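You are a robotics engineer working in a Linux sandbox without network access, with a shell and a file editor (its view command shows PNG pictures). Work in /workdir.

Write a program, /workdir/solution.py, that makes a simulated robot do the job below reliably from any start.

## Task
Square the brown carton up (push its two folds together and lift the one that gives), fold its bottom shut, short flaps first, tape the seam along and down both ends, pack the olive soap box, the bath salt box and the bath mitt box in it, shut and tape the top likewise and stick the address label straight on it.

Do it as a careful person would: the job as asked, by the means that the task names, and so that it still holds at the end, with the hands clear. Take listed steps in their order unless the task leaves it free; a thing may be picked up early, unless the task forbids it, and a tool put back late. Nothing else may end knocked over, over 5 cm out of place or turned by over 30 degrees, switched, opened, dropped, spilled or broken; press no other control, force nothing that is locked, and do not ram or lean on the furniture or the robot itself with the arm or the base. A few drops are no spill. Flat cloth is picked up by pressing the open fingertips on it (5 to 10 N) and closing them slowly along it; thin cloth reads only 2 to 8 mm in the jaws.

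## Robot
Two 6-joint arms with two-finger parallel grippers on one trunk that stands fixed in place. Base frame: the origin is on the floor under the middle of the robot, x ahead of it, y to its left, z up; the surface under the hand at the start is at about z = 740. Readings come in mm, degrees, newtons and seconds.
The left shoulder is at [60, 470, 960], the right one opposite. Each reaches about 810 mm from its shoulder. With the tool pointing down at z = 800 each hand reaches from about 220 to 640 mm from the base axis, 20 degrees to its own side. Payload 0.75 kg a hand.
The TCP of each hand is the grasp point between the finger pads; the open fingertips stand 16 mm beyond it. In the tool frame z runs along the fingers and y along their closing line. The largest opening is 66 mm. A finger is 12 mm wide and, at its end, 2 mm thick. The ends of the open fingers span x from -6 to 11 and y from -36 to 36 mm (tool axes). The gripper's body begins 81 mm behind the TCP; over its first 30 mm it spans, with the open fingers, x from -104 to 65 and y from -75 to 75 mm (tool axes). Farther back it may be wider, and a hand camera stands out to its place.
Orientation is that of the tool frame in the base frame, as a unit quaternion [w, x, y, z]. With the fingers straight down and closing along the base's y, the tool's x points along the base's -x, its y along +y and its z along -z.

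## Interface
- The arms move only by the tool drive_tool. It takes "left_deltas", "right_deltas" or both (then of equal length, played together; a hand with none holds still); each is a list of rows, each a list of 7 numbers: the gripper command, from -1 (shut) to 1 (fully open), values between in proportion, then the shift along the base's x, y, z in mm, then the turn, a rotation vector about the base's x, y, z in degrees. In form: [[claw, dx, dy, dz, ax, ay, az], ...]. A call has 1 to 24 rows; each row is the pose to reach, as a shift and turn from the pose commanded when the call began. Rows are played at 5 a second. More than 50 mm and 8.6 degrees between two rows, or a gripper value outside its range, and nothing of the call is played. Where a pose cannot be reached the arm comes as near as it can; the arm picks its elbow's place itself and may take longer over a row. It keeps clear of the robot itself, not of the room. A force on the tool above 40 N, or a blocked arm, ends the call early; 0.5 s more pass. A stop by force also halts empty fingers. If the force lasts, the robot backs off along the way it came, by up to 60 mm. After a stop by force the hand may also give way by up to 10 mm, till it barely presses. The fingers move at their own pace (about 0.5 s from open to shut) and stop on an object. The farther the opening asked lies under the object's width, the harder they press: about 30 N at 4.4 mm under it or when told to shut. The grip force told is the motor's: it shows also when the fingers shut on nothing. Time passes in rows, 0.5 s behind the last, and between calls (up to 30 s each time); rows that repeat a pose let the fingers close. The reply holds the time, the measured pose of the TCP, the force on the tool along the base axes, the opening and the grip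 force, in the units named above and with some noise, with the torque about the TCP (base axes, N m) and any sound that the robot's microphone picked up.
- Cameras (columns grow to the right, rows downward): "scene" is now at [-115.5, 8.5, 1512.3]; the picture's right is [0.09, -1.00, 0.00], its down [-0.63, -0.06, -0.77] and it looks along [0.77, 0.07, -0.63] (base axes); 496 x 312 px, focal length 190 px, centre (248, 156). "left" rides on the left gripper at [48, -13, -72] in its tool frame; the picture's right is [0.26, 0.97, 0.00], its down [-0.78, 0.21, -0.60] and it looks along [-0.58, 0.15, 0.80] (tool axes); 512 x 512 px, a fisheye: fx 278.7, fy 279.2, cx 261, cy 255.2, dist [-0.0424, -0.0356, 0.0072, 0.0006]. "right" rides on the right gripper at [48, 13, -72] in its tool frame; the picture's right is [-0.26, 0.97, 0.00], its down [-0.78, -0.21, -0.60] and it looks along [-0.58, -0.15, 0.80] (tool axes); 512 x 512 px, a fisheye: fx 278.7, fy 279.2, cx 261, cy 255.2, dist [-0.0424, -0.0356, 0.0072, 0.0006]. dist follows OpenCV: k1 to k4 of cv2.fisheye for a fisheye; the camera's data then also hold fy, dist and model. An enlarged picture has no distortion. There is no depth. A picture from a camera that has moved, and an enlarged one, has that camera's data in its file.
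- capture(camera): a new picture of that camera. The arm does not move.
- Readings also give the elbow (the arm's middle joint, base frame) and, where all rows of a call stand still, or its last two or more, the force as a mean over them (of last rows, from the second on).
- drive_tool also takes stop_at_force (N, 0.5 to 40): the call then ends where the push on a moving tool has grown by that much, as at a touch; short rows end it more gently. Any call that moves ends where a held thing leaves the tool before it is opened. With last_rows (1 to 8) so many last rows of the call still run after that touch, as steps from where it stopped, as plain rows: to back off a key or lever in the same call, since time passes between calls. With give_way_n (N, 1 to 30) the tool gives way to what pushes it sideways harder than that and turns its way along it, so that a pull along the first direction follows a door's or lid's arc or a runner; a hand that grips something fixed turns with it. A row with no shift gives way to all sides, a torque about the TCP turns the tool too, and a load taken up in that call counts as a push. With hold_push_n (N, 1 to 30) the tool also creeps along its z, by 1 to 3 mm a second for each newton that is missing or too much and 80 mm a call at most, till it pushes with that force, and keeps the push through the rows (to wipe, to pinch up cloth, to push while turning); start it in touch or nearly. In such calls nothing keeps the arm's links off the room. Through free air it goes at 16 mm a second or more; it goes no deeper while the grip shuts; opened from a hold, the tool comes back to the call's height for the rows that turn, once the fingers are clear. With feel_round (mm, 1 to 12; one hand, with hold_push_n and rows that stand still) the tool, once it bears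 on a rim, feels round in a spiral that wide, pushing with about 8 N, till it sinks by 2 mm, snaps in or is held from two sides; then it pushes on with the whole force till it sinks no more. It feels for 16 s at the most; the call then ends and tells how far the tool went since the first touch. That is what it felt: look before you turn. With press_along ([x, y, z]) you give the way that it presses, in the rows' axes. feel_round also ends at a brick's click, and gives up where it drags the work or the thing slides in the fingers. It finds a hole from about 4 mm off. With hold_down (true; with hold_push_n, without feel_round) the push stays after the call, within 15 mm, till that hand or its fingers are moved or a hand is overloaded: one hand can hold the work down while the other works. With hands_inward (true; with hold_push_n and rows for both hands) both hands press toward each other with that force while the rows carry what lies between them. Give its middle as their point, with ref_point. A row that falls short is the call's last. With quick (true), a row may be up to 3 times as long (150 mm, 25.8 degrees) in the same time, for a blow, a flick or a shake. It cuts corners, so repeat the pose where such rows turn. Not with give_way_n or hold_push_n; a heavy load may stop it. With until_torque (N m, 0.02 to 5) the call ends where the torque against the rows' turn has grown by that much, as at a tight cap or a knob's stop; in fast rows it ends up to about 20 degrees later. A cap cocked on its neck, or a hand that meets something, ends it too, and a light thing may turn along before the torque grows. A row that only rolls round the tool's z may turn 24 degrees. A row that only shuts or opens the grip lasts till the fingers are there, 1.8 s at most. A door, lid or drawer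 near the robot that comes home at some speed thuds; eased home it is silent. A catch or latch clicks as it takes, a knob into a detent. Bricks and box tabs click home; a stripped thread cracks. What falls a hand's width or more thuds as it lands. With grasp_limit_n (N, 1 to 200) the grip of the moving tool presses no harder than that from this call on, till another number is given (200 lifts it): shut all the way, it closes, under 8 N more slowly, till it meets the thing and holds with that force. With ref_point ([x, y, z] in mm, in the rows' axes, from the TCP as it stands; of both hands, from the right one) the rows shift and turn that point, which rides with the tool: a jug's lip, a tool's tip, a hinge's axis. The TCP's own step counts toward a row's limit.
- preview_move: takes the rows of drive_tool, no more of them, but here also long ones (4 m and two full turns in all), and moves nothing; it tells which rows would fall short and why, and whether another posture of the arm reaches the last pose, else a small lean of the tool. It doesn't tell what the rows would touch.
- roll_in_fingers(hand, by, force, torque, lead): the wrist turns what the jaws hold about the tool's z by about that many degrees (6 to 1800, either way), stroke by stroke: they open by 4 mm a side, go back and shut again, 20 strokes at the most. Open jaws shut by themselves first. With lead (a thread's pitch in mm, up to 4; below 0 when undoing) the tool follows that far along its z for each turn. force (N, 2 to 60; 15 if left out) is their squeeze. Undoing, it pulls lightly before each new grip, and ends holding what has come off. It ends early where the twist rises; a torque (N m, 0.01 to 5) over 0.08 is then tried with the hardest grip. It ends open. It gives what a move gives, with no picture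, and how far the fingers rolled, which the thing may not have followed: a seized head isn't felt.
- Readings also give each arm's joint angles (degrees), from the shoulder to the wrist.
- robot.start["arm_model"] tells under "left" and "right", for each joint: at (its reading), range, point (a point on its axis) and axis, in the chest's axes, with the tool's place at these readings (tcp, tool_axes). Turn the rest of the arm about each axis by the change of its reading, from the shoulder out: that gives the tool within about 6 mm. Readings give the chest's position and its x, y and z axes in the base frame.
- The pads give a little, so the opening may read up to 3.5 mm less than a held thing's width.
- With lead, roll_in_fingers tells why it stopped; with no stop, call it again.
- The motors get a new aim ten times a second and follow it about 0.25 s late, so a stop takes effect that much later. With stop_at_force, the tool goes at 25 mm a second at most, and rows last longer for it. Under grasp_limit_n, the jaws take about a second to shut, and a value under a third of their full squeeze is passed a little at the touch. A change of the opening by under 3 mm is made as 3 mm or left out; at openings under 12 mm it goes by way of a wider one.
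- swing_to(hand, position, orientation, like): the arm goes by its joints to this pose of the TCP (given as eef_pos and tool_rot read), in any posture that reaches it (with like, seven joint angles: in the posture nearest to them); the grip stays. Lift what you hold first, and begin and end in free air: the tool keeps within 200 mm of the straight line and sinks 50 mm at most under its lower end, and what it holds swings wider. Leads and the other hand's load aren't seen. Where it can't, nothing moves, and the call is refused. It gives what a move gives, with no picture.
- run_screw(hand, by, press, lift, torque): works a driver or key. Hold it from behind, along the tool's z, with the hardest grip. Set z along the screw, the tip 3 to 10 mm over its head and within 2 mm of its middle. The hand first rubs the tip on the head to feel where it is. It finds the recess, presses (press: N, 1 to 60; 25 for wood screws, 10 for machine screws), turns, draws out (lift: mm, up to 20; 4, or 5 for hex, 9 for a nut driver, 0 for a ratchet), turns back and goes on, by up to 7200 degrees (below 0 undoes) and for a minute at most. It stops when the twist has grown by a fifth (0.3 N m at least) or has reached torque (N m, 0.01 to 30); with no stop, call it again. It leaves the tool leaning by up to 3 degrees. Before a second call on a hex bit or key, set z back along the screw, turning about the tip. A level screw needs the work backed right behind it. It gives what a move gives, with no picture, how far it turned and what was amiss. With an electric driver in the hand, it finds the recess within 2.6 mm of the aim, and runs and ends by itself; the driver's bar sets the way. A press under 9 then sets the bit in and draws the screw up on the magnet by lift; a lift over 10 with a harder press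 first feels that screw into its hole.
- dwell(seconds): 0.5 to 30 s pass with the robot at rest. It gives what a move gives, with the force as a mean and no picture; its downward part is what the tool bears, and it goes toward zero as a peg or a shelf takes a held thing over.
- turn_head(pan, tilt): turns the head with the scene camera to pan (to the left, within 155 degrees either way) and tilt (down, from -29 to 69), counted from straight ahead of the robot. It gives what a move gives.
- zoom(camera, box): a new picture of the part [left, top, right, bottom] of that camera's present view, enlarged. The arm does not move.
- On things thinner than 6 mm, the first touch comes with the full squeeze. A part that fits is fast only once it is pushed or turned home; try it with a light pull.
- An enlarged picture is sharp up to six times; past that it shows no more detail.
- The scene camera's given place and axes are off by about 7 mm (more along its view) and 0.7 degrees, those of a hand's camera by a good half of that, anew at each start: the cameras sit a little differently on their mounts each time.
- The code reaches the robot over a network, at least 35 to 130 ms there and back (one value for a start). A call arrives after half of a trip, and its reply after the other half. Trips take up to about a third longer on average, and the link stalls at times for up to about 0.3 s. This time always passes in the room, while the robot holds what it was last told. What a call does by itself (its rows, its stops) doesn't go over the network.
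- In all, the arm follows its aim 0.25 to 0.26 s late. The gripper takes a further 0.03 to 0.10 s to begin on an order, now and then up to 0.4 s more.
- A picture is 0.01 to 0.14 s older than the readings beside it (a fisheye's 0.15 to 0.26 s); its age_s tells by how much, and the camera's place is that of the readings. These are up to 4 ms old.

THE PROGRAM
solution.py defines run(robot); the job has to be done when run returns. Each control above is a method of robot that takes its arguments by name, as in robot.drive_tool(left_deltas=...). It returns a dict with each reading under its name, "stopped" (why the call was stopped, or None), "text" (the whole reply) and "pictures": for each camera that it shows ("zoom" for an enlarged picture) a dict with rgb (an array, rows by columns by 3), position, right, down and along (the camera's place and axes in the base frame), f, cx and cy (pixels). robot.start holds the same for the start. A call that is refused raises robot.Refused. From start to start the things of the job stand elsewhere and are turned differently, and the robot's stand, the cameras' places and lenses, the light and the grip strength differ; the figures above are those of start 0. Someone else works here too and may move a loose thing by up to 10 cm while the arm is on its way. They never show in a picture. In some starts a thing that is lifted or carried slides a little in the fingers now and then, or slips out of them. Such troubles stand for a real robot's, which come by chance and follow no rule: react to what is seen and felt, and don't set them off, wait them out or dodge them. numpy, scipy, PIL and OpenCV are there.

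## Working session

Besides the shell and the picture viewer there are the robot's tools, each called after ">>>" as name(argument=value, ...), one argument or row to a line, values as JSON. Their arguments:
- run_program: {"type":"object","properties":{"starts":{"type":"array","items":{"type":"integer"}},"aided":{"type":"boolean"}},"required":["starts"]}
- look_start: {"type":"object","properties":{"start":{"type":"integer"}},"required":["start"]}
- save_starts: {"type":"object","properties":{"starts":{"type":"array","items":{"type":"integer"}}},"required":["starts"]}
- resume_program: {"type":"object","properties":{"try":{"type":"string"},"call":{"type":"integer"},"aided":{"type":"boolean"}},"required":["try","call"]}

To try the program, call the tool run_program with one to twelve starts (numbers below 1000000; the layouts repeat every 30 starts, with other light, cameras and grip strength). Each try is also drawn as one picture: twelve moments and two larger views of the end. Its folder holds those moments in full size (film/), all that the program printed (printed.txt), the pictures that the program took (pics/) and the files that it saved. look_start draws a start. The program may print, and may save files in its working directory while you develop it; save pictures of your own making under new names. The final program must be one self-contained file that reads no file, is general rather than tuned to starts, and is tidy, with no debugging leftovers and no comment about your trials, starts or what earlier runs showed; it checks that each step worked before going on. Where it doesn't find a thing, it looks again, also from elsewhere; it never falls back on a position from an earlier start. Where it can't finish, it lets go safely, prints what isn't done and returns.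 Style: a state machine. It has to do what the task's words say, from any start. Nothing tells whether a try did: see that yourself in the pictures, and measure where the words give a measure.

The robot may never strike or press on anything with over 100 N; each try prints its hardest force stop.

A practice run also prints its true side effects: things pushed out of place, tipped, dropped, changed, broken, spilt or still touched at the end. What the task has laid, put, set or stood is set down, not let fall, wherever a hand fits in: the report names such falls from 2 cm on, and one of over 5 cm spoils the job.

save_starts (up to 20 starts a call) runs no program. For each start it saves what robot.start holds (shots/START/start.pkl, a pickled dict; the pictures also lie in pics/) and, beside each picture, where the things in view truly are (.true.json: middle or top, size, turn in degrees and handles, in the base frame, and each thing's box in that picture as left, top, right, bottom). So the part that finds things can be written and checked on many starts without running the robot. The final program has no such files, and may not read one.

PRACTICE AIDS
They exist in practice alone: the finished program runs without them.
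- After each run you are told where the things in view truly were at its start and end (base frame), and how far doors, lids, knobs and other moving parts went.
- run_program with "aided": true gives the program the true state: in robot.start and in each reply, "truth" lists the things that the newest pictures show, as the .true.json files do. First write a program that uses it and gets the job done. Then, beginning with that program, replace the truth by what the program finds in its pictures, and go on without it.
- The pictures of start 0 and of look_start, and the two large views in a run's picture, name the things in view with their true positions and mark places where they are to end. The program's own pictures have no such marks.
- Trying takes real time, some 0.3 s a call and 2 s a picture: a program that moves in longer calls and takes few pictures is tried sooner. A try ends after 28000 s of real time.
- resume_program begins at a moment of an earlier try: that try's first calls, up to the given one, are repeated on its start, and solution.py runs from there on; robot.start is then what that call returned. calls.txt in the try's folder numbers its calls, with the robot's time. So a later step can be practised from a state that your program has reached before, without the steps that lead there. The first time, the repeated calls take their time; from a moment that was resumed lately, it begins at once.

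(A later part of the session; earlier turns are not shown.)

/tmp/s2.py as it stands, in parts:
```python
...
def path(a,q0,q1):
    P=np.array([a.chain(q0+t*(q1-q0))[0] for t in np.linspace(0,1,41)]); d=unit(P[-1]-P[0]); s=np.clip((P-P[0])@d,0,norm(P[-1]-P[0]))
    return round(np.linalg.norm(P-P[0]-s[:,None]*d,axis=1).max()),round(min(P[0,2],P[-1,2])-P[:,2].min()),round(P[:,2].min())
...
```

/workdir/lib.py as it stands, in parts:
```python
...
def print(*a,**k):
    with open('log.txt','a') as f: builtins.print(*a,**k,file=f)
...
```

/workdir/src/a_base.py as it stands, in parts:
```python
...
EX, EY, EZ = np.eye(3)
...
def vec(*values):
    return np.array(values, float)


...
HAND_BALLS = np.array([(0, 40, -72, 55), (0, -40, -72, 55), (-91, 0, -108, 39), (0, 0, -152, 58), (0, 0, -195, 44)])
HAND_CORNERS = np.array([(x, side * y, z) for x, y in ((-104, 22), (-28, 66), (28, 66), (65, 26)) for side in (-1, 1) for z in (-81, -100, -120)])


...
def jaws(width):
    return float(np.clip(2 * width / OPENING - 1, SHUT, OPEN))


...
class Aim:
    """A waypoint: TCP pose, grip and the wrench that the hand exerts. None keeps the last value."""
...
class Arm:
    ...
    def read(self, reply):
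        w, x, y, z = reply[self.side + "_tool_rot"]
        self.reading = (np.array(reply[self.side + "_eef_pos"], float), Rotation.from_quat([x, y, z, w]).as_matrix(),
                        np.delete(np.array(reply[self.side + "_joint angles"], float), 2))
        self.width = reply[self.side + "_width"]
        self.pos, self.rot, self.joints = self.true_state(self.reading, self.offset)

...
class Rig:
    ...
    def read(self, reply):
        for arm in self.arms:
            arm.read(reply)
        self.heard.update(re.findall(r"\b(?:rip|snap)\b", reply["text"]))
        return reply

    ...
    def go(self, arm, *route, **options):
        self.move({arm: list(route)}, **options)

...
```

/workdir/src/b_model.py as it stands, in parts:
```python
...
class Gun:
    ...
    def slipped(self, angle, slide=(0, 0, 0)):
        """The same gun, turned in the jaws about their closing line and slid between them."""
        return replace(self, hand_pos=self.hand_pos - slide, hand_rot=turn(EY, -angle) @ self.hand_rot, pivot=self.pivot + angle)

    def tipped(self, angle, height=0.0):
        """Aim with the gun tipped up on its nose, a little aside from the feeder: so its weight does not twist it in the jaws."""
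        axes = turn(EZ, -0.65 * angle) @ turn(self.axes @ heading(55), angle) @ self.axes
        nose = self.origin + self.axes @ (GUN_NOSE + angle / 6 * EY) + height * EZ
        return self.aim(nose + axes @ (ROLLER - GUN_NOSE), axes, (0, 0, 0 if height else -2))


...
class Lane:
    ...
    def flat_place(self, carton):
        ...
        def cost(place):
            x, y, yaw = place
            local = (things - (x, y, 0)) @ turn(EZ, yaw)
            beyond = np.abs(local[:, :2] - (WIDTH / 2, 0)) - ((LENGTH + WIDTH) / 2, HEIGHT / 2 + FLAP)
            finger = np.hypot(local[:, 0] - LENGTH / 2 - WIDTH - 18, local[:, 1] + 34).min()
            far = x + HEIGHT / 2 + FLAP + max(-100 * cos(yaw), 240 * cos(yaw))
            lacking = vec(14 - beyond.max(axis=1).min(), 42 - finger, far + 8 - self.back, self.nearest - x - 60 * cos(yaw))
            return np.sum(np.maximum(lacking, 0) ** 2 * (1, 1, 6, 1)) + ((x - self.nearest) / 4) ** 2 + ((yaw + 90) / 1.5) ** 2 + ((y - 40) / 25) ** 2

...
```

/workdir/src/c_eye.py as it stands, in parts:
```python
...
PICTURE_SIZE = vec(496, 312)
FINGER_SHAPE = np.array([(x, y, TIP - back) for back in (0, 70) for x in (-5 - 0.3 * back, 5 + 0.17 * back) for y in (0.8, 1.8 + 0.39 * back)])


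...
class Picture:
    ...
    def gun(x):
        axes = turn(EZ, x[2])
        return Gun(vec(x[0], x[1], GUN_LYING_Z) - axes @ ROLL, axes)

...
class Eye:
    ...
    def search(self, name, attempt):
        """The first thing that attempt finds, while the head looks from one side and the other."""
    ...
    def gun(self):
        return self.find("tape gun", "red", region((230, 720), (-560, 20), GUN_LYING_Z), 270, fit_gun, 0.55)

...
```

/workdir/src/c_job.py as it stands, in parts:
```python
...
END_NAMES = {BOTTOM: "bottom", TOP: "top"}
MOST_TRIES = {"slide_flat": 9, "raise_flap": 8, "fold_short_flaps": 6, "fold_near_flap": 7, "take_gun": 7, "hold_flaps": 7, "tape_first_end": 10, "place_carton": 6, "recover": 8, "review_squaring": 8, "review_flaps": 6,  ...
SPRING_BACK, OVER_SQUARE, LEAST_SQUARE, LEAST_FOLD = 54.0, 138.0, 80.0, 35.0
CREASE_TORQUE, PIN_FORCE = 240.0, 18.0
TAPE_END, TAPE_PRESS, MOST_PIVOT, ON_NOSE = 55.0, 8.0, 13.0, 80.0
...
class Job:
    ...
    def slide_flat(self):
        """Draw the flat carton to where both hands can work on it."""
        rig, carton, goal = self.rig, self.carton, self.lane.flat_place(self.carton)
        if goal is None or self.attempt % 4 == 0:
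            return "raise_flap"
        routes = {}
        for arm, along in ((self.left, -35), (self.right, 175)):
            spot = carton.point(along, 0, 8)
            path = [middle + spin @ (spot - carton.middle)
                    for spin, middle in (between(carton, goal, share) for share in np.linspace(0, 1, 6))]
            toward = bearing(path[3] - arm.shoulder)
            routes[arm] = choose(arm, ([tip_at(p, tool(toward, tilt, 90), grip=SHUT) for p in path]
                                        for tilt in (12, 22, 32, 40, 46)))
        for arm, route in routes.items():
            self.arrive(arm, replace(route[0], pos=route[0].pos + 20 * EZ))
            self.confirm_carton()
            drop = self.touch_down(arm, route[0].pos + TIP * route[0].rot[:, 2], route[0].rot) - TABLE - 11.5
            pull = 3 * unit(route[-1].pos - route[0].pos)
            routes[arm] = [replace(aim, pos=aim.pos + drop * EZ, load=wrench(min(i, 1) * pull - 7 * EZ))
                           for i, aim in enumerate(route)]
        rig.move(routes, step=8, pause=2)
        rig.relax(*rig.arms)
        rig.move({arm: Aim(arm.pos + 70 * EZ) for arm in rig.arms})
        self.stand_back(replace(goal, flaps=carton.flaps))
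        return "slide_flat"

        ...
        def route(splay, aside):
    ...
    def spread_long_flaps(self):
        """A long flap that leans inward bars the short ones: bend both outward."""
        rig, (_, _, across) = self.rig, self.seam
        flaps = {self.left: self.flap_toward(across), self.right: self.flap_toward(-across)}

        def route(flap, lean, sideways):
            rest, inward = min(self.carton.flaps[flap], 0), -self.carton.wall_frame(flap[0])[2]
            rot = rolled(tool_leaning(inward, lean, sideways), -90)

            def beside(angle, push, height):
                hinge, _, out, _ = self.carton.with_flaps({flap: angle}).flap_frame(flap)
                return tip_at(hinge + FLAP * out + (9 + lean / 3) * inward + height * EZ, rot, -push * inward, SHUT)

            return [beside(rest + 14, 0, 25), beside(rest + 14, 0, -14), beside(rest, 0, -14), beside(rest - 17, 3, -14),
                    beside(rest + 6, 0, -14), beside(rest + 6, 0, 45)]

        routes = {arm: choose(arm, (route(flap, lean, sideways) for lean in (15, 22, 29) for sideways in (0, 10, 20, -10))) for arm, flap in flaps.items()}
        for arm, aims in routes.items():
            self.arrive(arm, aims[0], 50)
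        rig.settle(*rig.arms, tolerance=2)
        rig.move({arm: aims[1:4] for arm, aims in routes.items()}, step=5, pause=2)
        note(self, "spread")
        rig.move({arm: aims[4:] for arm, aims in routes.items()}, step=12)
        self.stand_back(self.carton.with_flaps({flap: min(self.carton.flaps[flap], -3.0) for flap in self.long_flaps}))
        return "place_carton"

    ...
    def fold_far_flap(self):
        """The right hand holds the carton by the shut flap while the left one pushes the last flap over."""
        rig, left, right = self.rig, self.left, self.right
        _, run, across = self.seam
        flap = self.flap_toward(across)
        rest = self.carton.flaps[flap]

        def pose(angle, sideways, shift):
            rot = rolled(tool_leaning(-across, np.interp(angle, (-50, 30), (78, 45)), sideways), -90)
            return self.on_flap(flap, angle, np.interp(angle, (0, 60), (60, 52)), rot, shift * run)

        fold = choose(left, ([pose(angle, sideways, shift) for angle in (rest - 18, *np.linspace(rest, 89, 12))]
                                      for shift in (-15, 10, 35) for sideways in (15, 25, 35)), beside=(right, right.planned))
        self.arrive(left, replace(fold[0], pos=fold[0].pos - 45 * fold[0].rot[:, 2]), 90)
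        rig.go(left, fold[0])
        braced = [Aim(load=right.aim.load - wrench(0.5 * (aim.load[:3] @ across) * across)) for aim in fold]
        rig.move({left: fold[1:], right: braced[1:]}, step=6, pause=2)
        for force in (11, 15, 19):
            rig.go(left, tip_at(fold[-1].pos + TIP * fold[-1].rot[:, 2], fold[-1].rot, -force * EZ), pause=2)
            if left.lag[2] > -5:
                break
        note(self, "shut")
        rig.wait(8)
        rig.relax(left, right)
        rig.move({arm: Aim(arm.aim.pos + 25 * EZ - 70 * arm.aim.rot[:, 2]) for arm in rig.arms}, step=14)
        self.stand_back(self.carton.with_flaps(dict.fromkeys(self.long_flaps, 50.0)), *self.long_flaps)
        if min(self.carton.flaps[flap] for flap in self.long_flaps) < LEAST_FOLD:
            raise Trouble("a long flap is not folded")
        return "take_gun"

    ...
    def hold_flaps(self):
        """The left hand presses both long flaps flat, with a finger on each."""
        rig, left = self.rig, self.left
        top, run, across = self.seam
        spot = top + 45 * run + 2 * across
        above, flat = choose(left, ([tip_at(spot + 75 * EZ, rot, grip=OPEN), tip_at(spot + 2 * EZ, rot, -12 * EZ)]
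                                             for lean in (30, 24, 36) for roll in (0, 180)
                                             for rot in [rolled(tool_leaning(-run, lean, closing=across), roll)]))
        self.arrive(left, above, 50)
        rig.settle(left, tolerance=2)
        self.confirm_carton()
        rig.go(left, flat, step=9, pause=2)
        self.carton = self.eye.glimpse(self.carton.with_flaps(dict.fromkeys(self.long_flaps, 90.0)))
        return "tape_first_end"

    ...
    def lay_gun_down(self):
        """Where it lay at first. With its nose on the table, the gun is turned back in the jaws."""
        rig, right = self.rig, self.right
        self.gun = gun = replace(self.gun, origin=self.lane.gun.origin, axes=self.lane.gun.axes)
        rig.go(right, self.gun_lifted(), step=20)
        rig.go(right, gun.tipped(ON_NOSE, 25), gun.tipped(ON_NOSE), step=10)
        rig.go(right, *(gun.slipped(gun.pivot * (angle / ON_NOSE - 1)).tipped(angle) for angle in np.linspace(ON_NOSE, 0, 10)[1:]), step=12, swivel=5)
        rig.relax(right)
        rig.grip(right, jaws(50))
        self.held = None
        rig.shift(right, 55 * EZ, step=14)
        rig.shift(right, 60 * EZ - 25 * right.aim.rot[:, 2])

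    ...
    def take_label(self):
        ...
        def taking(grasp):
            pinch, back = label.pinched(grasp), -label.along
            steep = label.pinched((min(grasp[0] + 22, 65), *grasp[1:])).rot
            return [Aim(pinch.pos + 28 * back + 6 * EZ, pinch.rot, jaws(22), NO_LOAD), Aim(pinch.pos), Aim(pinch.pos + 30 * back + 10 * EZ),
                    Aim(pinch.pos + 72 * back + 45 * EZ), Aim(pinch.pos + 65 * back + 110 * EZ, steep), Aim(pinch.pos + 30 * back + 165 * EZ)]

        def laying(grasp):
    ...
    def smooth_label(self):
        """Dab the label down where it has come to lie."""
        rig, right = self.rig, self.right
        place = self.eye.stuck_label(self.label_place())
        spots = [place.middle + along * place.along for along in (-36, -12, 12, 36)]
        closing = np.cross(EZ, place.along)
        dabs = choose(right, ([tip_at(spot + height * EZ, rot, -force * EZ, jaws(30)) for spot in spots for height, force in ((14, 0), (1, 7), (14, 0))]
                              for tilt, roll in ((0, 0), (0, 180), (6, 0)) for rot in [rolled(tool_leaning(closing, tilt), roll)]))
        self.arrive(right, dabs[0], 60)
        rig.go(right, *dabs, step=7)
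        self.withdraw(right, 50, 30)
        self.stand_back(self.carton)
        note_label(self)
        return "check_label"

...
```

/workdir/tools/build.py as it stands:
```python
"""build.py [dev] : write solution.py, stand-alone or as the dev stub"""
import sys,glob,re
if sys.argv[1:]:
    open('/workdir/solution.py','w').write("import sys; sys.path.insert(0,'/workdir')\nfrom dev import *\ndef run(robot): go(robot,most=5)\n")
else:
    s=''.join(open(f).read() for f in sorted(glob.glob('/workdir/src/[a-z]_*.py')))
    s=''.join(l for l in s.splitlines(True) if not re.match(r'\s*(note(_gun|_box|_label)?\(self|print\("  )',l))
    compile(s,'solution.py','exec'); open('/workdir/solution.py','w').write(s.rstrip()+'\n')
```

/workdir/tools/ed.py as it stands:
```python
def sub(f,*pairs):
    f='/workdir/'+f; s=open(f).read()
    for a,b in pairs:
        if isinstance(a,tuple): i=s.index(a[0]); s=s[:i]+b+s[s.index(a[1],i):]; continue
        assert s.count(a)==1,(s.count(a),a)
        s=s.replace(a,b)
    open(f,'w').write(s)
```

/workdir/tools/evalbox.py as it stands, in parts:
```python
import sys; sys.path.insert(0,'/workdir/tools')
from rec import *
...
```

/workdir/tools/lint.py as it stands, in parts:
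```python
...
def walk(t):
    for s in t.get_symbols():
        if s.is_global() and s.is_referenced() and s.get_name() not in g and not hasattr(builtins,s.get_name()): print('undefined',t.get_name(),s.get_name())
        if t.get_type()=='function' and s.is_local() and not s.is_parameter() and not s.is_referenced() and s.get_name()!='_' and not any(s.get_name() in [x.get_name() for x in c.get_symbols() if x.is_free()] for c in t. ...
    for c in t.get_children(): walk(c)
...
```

```bash
cd /workdir && sed -n '/def shear(self/,/def fold_short_flaps/p' src/c_job.py; sed -n '/def turn_over/,/def label_place/p' src/c_job.py
```

```text
    def shear(self, goal, hold=0):
        """Pin the front flap, push the right fold toward the left one and lift it, till the walls stand at goal."""
        rig, left, right, carton = self.rig, self.left, self.right, self.carton
        u, v, _ = carton.axes.T
        flat = carton.shear < 10
        spot = carton.point(62 if flat else 5, -HEIGHT / 2 - FLAP + 10, 1.4)

        def pinning(rot):
            """The fingertips dig into the card, so they are twisted out of it and drawn off its edge."""
            upright, twisted = turn(np.cross(EZ, v), 7) @ rot, rolled(rot, -28 * np.sign(rot[2, 1]))
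            return [tip_at(spot - 24 * v + 90 * EZ, rot), tip_at(spot - 18 * v + 26 * EZ, rot, grip=SHUT),
                    tip_at(spot, rot, -PIN_FORCE * EZ), tip_at(spot, rot, -6 * EZ), tip_at(spot, twisted, -6 * EZ),
                    tip_at(spot + 2 * EZ, twisted), tip_at(spot + 5 * EZ, rot, grip=jaws(12)), tip_at(spot + 5 * EZ - 16 * v, upright),
                    tip_at(spot + 26 * EZ - 22 * v, upright), tip_at(spot + 232 * EZ - 34 * v, upright)]

        def overhang(rot):
            """How far the hand reaches over the fingertips, where the raised flap has to pass."""
            return max(((HAND_CORNERS - TIP * EZ) @ rot.T @ v).max(), -18) * flat

        rots = [tool(bearing(v) + aside, tilt, roll) for roll in (90, -90) for aside in (0, -12, -22, -32, -42, -52, -60) for tilt in (47, 44, 41, 38, 35)]
        before = choose(left, map(pinning, sorted(rots, key=overhang)), easy=48 if flat else EASY_BEND)[1]
        print("  pin", round(spot[0]), round(overhang(before.rot)))
        self.arrive(left, before)
        self.confirm_carton()
        spot[2] = self.touch_down(left, spot, before.rot)
        rig.press(left, -PIN_FORCE * EZ)

        hinge = carton.point(LENGTH / 2, -34 if flat else -20, 0)

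        def arc(angle, radius, inward=0.0, onward=0.0):
            out, on = cos(angle) * u + sin(angle) * EZ, cos(angle) * EZ - sin(angle) * u
            toward = np.interp(angle, (10, 90), (bearing(-u), bearing(hinge - right.shoulder) + 15))
            rot = tool(toward, np.interp(angle, (2, 12, 60, 140), (7, 18, 35, 55) if flat else (42, 42, 42, 55)), 90)
            return tip_at(hinge + radius * out, rot, onward * on - inward * out, SHUT)

        push = 7 + 2 * self.attempt

        def lift(angle):
            if not flat:
                return arc(angle - np.interp(angle, (50, 80), (5, 2)), WIDTH - 12, np.interp(angle, (25, 70), (2, 0)), 3)
            radius, inward, onward = (np.interp(angle, (25, 70), ends) for ends in ((WIDTH, WIDTH - 12), (push, 0), (2, 3)))
            return arc(angle - np.interp(angle, (0, 60), (0, 2)), radius, inward, onward)

        def braced(route, pin=left.aim.load):
            return {right: route, left: [Aim(load=pin + wrench(0.4 * flat * max(-aim.load[:3] @ u - 3, 0) * u)) for aim in route]}

        if flat:
            start = arc(0, WIDTH + 13)
            self.arrive(right, replace(start, pos=start.pos + 10 * EZ))
            hinge[2] = self.touch_down(right, hinge + (WIDTH + 13) * u - CARD * EZ, start.rot, table=True) + CARD
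            rig.go(right, arc(0.4, WIDTH + 12), step=4)
            rig.settle(right)
            rig.go(right, arc(0.4, WIDTH), arc(0.4, WIDTH, 6), step=4)
            hinge += u * np.clip((right.tip - hinge) @ u - WIDTH - 2, -10, 10)
            rig.move(braced([arc(0.4, WIDTH, push), lift(5), lift(10)]), step=4)
        else:
            self.arrive(right, arc(carton.shear - 12, WIDTH + 24 if carton.shear < 60 else WIDTH - 12))
            rig.go(right, arc(carton.shear - 11, WIDTH - 12), step=8)
        rig.move(braced([lift(a) for a in np.linspace(max(carton.shear, 10), goal, 12)[1:]]), step=7, pause=2)
        if hold:
            rig.wait(hold)
        note(self, "pushed")
        rest = goal - SPRING_BACK
        rig.go(right, *(arc(a, WIDTH - 10) for a in np.linspace(goal, rest - 14, 6)[1:]), arc(rest - 14, WIDTH + 25), step=14)
        *loosening, drawn, clear, high = pinning(before.rot)[3:]
        rig.go(left, *loosening, pause=2)
        rig.go(left, drawn, clear, step=8)
        rig.move({right: Aim(right.aim.pos + 70 * EZ), left: high})
        if flat:
            self.eye.calibrate()
        self.stand_back(replace(carton, shear=rest), BACK_BOTTOM)

    def open_carton(self):
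        self.shear(98)
        if self.carton.shear < 20:
            raise Trouble("the carton has stayed flat")
        return "make_room"

    def carry_by_flap(self, flap, goal, lift):
        """Take the carton by a long flap and set it down as goal."""
        rig, left, carton = self.rig, self.left, self.carton
        hinge, along, out, normal = carton.flap_frame(flap)
        u = unit(along) * np.sign(along @ (hinge - left.shoulder))
        hinge = hinge + u * ((carton.middle - hinge) @ u)

        def route(splay, aside):
            rot = tool_along(-out * cos(splay) + u * sin(splay), normal)
            point = hinge + 45 * out - aside * u

            def carried(share, height):
                spin, middle = between(carton, goal, share, height)
                return Aim(middle + spin @ (point - carton.middle), spin @ rot, SHUT)

            return [Aim(point - 55 * rot[:, 2], rot, jaws(46), NO_LOAD), Aim(point),
                    *(carried(share, lift) for share in np.linspace(0, 1, 7)), carried(1, min(lift, 8)), carried(1, -2)]

        before, grasp, *carried = choose(left, (route(splay, aside) for aside in (0, 25, 50)
                                                         for splay in (15, 8, 25, 0, 35)))
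        self.arrive(left, before, 70)
        self.confirm_carton()
        rig.go(left, grasp, step=14)
        rig.grip(left, SHUT)
        if not 0.8 < left.width < 8:
            raise Trouble("the flap is not between the fingers")
        self.held = "carton", [left]
        rig.go(left, *carried[:-2], step=18, swivel=5)
        note(self, "carried")
        rig.go(left, *carried[-2:], step=6)
        rig.grip(left, jaws(30))
        self.held = None
        rig.shift(left, -55 * left.aim.rot[:, 2], step=14)

    def make_room(self):
        goal = replace(self.carton, origin=self.lane.squaring_place(), axes=turn(EZ, -90))
        if self.carton.is_near(goal, 15 * self.attempt, 5 * self.attempt):
            return "square"
        self.carry_by_flap(BACK_BOTTOM, goal, 25)
        self.rig.shift(self.left, 40 * EZ)
        self.stand_back(goal)
        return "make_room"

    def square(self):
        self.shear(OVER_SQUARE, hold=28)
        return "stand_up" if self.carton.shear > LEAST_SQUARE else "make_room"

    def stand_up(self):
        self.tick("square the carton up")
        goal = self.carton.standing(*self.lane.taping_place(), bottom_up=True)
        self.carry_by_flap(BACK_BOTTOM, goal, 70)
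        self.stand_back(goal, BACK_BOTTOM)
        return "place_carton"

    def place_carton(self):
        """Slide the standing carton by its far flap to where the next step is within reach."""
        packing = self.end == TOP and self.boxes_left
        self.review = "review_packing" if packing else "review_flaps"
        spot, direction = self.lane.packing_place() if self.end == TOP else self.lane.taping_place()
        _, run, across = self.seam
        goal = self.carton.moved(spot, wrap(direction - bearing(run), 180))
        if self.carton.is_near(goal, 10 + 4 * self.attempt, 4 + 2 * self.attempt):
            return "take_box" if packing else "fold_short_flaps"
        self.carry_by_flap(self.flap_toward(across), goal, 2)
        self.stand_back(goal)
        return "place_carton"

    # ------------------------------------------------------------ shutting

    def on_flap(self, flap, angle, radius, rot, shift):
        """Aim with the shut fingertips on a flap's outside, when it is folded by angle."""
        bent = self.carton.with_flaps({flap: angle})
        hinge, _, out, normal = bent.flap_frame(flap)
        force = crease_force(angle - self.carton.flaps[flap], radius)
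        corner = 5 * abs(rot[:, 0] @ normal) + 2 * abs(rot[:, 1] @ normal)
        return tip_at(hinge + radius * out + (CARD + corner) * normal + shift, rot, -force * normal, SHUT)

    @property
    def seam(self):
        """Middle of the shut flaps' outside, the way that the tape runs, and the way across it to the far flap."""
        u = self.carton.axes[:, 0]
        run = u * np.sign(u @ heading(WORK_HEADING))
        return self.carton.middle + (HEIGHT + CARD) / 2 * EZ, run, np.cross(run, EZ)

    @property
    def long_flaps(self):
        return (FRONT, self.end), (BACK, self.end)

    @property
    def short_flaps(self):
        return (LEFT_WALL, self.end), (RIGHT_WALL, self.end)

    def flap_toward(self, direction):
        return max(((wall, self.end) for wall in range(4)), key=lambda flap: self.carton.wall_frame(flap[0])[2] @ direction)

    def short_fold(self, flap, goal, radii, leans, sideways, roll):
        """The hand turns sideways less as it goes down, to keep its body off the near flap's corner."""
        inward = -self.carton.wall_frame(flap[0])[2]
        return [self.on_flap(flap, angle, np.interp(angle, (30, 70, 95), radii), rolled(rot, roll), -6 * self.seam[2])
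                for angle in np.linspace(-16, goal, 12)
                for rot in [tool_leaning(inward, np.interp(angle, (-10, 35, 70), leans), np.interp(angle, (-16, 60), sideways))]]

    def fold_short_flaps(self):
    def turn_over(self):
        """Both hands squeeze the long walls near the open end, lift the carton and roll it over between them."""
        rig, carton = self.rig, self.carton
        _, run, across = self.seam
        start, high = carton.middle - SQUEEZE_OFFSET * EZ, TABLE + 170

        def route(inward, spot, swing, roll):
            def pose(share, height, clear=0.0, force=SQUEEZE, dip=8):
                toward = turn(EZ, share * swing) @ inward
                rot = rolled(tool_along(cos(dip) * toward - sin(dip) * EZ, np.cross(EZ, toward)), (share - 0.5) * roll * (inward @ across))
                centre = np.append((start + share * (spot - start))[:2], height)
                return tip_at(centre - toward * (WIDTH / 2 + CARD + clear), rot, force * toward, SHUT)

            up, down, low, steep = start[2], TABLE + HEIGHT / 2 + SQUEEZE_OFFSET + 8, 13, 26
            return [pose(0, up + 90, 28, 0, steep), pose(0, up, 18, 0, steep), pose(0, up, 0, 0, low), pose(0, up, dip=low),
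                    pose(0, up + 20, dip=low), *(pose(share, high) for share in np.linspace(0, 1, 16)),
                    pose(1, down + 14, dip=low), pose(1, down, dip=low), pose(1, down, 0, 0, low),
                    pose(1, down + 5, 20, 0, steep), pose(1, down + 110, 28, 0, steep)]

        def plans():
            for least_room in (18, 10, 2):
                for (spot, direction), roll in itertools.product(self.lane.turning_places(), (180, -180)):
                    swing = wrap(direction - bearing(run), 180)
                    routes = {self.left: route(-across, spot, swing, roll), self.right: route(across, spot, swing, roll)}
                    if min(self.lane.room(aims[-4:-1]) for aims in routes.values()) > least_room:
                        signs = {arm: next((sign for sign in (1, -1) if arm.least_bend(aims, sign) > LEAST_BEND), 0)
                                 for arm, aims in routes.items()}
                        if all(signs.values()):
                            yield spot, swing, routes, signs
            raise Trouble("the carton cannot be turned over where it stands")

        spot, swing, routes, signs = next(plans())
        print("  turn to", spot, swing + bearing(run), [round(self.lane.room(aims[1:4])) for aims in routes.values()], [round(self.lane.room(aims[-4:-1])) for aims in routes.values()])
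        for arm, aims in routes.items():
            rig.swing(arm, aims[0], signs[arm])
        self.confirm_carton()

        def part(first, last, **options):
            rig.move({arm: aims[first:last] for arm, aims in routes.items()}, **options)

        part(1, 2, step=16)
        rig.settle(*rig.arms, tolerance=2)
        part(2, 4, step=5, pause=1)
        self.held = "carton", rig.arms
        for first, last, step, swivel in ((4, 6, 10, 3), (6, 13, 14, 6), (13, -4, 14, 6)):
            part(first, last, step=step, swivel=swivel)
            note(self, "turning")
            print("  span", norm(self.left.tip - self.right.tip))
            if norm(self.left.tip - self.right.tip) < WIDTH - 12:
                self.held = None
                raise Trouble("the carton is not between the hands")
        part(-4, -2, step=4, pause=1)
        self.held = None
        part(-2, None, step=14)
        self.end = TOP
        self.stand_back(carton.standing(spot, bearing(run) + swing, bottom_up=False))
        return "place_carton"

    def over_slot(self, z, aside, pitch, bank):
        """Aim with the next box above its place in the carton, or aside from that toward the near flap."""
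        _, run, across = self.seam
        point = self.carton.middle - self.boxes_left[0].slot * run - aside * across
        return tip_at(np.append(point[:2], z), pitched(-across, pitch, bank, -run), BOX_WEIGHT * EZ)

    def over_rim(self):
        """Aims with the next box beside the carton and above it, at a height that clears the flaps."""
        top, _, across = self.seam
        z = top[2] + FLAP + self.boxes_left[0].size[2] + 5
        high, = choose(self.left, ([self.over_slot(z, 16 - pitch / 2, pitch, bank)] for pitch, bank in CARRY_TILTS))
        return replace(high, pos=high.pos + 150 * across), high

    def take_box(self):
        """Take the next box by its top, so that the hand need not go down between the flaps."""
        rig, left = self.rig, self.left
        box = self.eye.box(self.boxes_left[0])
        length, thickness, _ = box.kind.size
        outward = unit((box.top - left.shoulder) * (1, 1, 0))
        along = heading(box.yaw) * np.sign(heading(box.yaw) @ outward)
        spot = box.top - GRIP_DEPTH * EZ + (length - 55) / 3 * along
        above, grasp = choose(left, ([tip_at(spot + 45 * EZ, rot, grip=OPEN), tip_at(spot, rot)]
                                     for pitch, bank in PICK_TILTS for rot in [pitched(along, pitch, bank, outward)]))
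        beside, _ = self.over_rim()
        self.arrive(left, above, 60)
        if norm(self.eye.box(box.kind).top - box.top) > 9:
            raise Trouble(f"the {box.kind.name} is not where it was")
        rig.go(left, grasp, step=10)
        rig.settle(left, tolerance=2)
        rig.grip(left, SHUT, grasp_limit_n=BOX_SQUEEZE)
        if not thickness - 5 < left.width < thickness + 4:
            rig.grip(left, OPEN)
            raise Trouble(f"the {box.kind.name} is not between the fingers")
        free, lifted = (tip_at(spot + offset, grasp.rot, BOX_WEIGHT * EZ) for offset in (20 * EZ, 85 * EZ - 25 * outward))
        midway = (lifted.pos + beside.pos) / 2 + 25 * EZ
        midway = Aim(midway, tool(bearing(midway - left.shoulder), 20))
        self.held, self.way_back = ("box", [left]), [free, grasp]
        rig.go(left, free, step=8)
        rig.go(left, lifted, step=22)
        self.way_back = [midway, lifted, free, grasp]
        rig.go(left, midway, beside, step=22)
        return "set_box_in"

    def set_box_in(self):
        rig, left, kind = self.rig, self.left, self.boxes_left[0]
        length, thickness, height = kind.size
        self.carton = self.eye.glimpse(self.carton)
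        self.confirm_carton()
        beside, high = self.over_rim()
        aside = 18 + 2 * self.attempt + (100 - length) / 6
        low, = choose(left, ([self.over_slot(self.seam[0][2] + 5, aside, pitch, bank)] for pitch, bank in kind.tilts), easy=50)
        floor = TABLE + 2 * CARD + height - GRIP_DEPTH
        rig.go(left, high, step=22)
        rig.settle(left, tolerance=3)
        self.way_back = [beside, *self.way_back[-4:]]
        rig.go(left, low, step=10, swivel=3)
        rig.settle(left, tolerance=2)
        while left.aim.pos[2] + TIP > floor - 5 and left.lag[2] > -6:
            rig.shift(left, -7 * EZ, step=3.5)
        note_box(self, kind)
        print("  set down", left.tip[2] - floor, left.width)
        if left.tip[2] > floor + 28 or left.width < thickness - 8:
            raise Trouble(f"the {kind.name} has not come to stand in the carton")
        rig.relax(left)
        rig.grip(left, jaws(thickness + 12), grasp_limit_n=200)
        self.held = None
        rig.go(left, *(replace(aim, load=NO_LOAD) for aim in (low, high, beside)), step=16, swivel=4)
        note_box(self, kind)
        self.tick(f"pack the {kind.name}")
        self.stand_back(self.carton)
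        return "place_carton"

    # ------------------------------------------------------------ labelling

    def label_place(self):
```

```bash
cd /workdir && python3 - <<'E'
import sys; sys.path.insert(0,'/workdir/tools')
from ed import sub
sub('src/a_base.py',('''(28, 66), (65, 26)) for side in (-1, 1) for z in''','''(28, 66), (65, 26))
                         for side in (-1, 1) for z in'''))
sub('src/b_model.py',('''            return np.sum(np.maximum(lacking, 0) ** 2 * (1, 1, 6, 1)) + ((x - self.nearest) / 4) ** 2 + ((yaw + 90) / 1.5) ** 2 + ((y - 40) / 25) ** 2''',
'''            astray = vec((x - self.nearest) / 4, (y - 40) / 25, (yaw + 90) / 1.5)
            return np.sum(np.maximum(lacking, 0) ** 2 * (1, 1, 6, 1)) + np.sum(astray ** 2)'''))
sub('src/c_eye.py',('''for back in (0, 70) for x in (-5 - 0.3''','''for back in (0, 70)
                         for x in (-5 - 0.3'''))
sub('src/c_job.py',
('''"fold_near_flap": 7, "take_gun": 7, "hold_flaps": 7, "tape_first_end": 10, "place_carton": 6, "recover": 8,''','''"fold_near_flap": 7, "take_gun": 7, "hold_flaps": 7,
              "tape_first_end": 10, "place_carton": 6, "recover": 8,'''),
('''for roll in (90, -90) for aside in (0, -12, -22, -32, -42, -52, -60) for tilt''','''for roll in (90, -90)
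                for aside in (0, -12, -22, -32, -42, -52, -60) for tilt'''),
('''for sideways in (0, 10, 20, -10))) for arm, flap in flaps.items()}''','''for sideways in (0, 10, 20, -10)))
                  for arm, flap in flaps.items()}'''),
('''        rig.go(right, *(gun.slipped(gun.pivot * (angle / ON_NOSE - 1)).tipped(angle) for angle in np.linspace(ON_NOSE, 0, 10)[1:]), step=12, swivel=5)''',
'''        tipping = [gun.slipped(gun.pivot * (angle / ON_NOSE - 1)).tipped(angle) for angle in np.linspace(ON_NOSE, 0, 10)[1:]]
        rig.go(right, *tipping, step=12, swivel=5)'''),
('''Aim(pinch.pos), Aim(pinch.pos + 30 * back + 10 * EZ),
                    Aim(pinch.pos + 72 * back + 45 * EZ), Aim(pinch.pos + 65 * back + 110 * EZ, steep), Aim(pinch.pos + 30 * back + 165 * EZ)]''',
'''Aim(pinch.pos),
                    Aim(pinch.pos + 30 * back + 10 * EZ), Aim(pinch.pos + 72 * back + 45 * EZ),
                    Aim(pinch.pos + 65 * back + 110 * EZ, steep), Aim(pinch.pos + 30 * back + 165 * EZ)]'''),
('''jaws(30)) for spot in spots for height, force in ((14, 0), (1, 7), (14, 0))]''','''jaws(30))
                               for spot in spots for height, force in ((14, 0), (1, 7), (14, 0))]'''),
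('''                                        for tilt in (12, 22, 32, 40, 46)))''','''                                       for tilt in (12, 22, 32, 40, 46)))'''),
('''(route(splay, aside) for aside in (0, 25, 50)
                                                         for splay in (15, 8, 25, 0, 35)))''','''(route(splay, aside) for aside in (0, 25, 50) for splay in (15, 8, 25, 0, 35)))'''),
('''                                      for shift in (-15, 10, 35) for''','''                             for shift in (-15, 10, 35) for'''),
('''                                             for lean in (30, 24, 36) for roll in (0, 180)
                                             for rot in''','''                                    for lean in (30, 24, 36) for roll in (0, 180)
                                    for rot in'''))
E
python3 tools/build.py && awk 'length>140{print FNR": "length}' solution.py; python3 - <<'E'
import ast,re,collections
s=open('/workdir/solution.py').read(); t=ast.parse(s)
names=collections.Counter(re.findall(r'[A-Za-z_]\w*',s))
for n in ast.walk(t):
    if isinstance(n,(ast.FunctionDef,ast.ClassDef)) and names[n.name]<2: print('unused',n.name)
for n in t.body:
    if isinstance(n,ast.Assign):
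        for m in ast.walk(n.targets[0]):
            if isinstance(m,ast.Name) and names[m.id]<2: print('unused const',m.id)
print(re.findall(r'\n\n\n\n|\n\n\n +\S',s)[:5], [l for l in s.splitlines() if re.search(r'\b(start \d|run \d|trial|debug|TODO|truth)',l)])
E
OFF=1 tools/dryall.sh 2>&1 | grep -c -E "Not done|!!|Trace"; sed -n 1,192p src/b_model.py | grep -n '"""\|#' | cut -c1-150
```

```text
unused __post_init__
[] ['        The robot keeps its hands off itself by its readings, so there has to be room by these as well as in truth.', '                for trial in (best + move, best - move) if move is not None else (2 * best - origin,):', '                    value = score(trial)', '                        best, top = trial, value']
0
2:# ---------------------------------------------------------------- the things
14:    """Origin: middle of the front wall's inner face. Axes: along it, bottom to top, and inward."""
32:        """Middle of a wall's inner face, the vector along it and its outward normal."""
38:        """Middle of a flap's hinge, the vector along it, the way to its free edge and its outward normal."""
46:        """Corners of the inner faces of all walls and flaps, and their outward normals."""
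65:        """The same carton, slid to spot and turned by angle."""
81:    """Its length, thickness and height; its place along the carton; the hand's tilts that fit in there."""
113:    """Along points from the end that is pinched to the other one."""
147:    """Axes: from handle to nose, from roller to blade, and upward as it lies. Once held, also the tool's pose in these."""
155:        """Aim that carries the gun with its roller at a point, where it exerts force."""
161:        """The same with the nose down and the handle leaning ahead along run."""
166:        """Origin and axes of the gun that a hand in this pose holds."""
175:        """The same gun, turned in the jaws about their closing line and slid between them."""
179:        """Aim with the gun tipped up on its nose, a little aside from the feeder: so its weight does not twist it in the jaws."""
186:    """Points round a level rectangle."""
```

```bash
cd /workdir && cp solution.py v/solution_097.py && md5sum solution.py && python3 - <<'E'
import random,os
used={int(d.split('start')[1]) for d in os.listdir('runs') if 'start' in d}
random.seed(9701); x=[]
while len(x)<12:
    n=random.randrange(1000,1000000)
    if n not in used and n%30 not in [i%30 for i in x]: x.append(n)
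print(x,[i%30 for i in x])
E
```

```text
64128a8e2d8d593b25807a023f10b8b2  solution.py
[314821, 751740, 789148, 155199, 84295, 380857, 683502, 759824, 675560, 465528, 987414, 139253] [1, 0, 28, 9, 25, 7, 12, 14, 20, 18, 24, 23]
```

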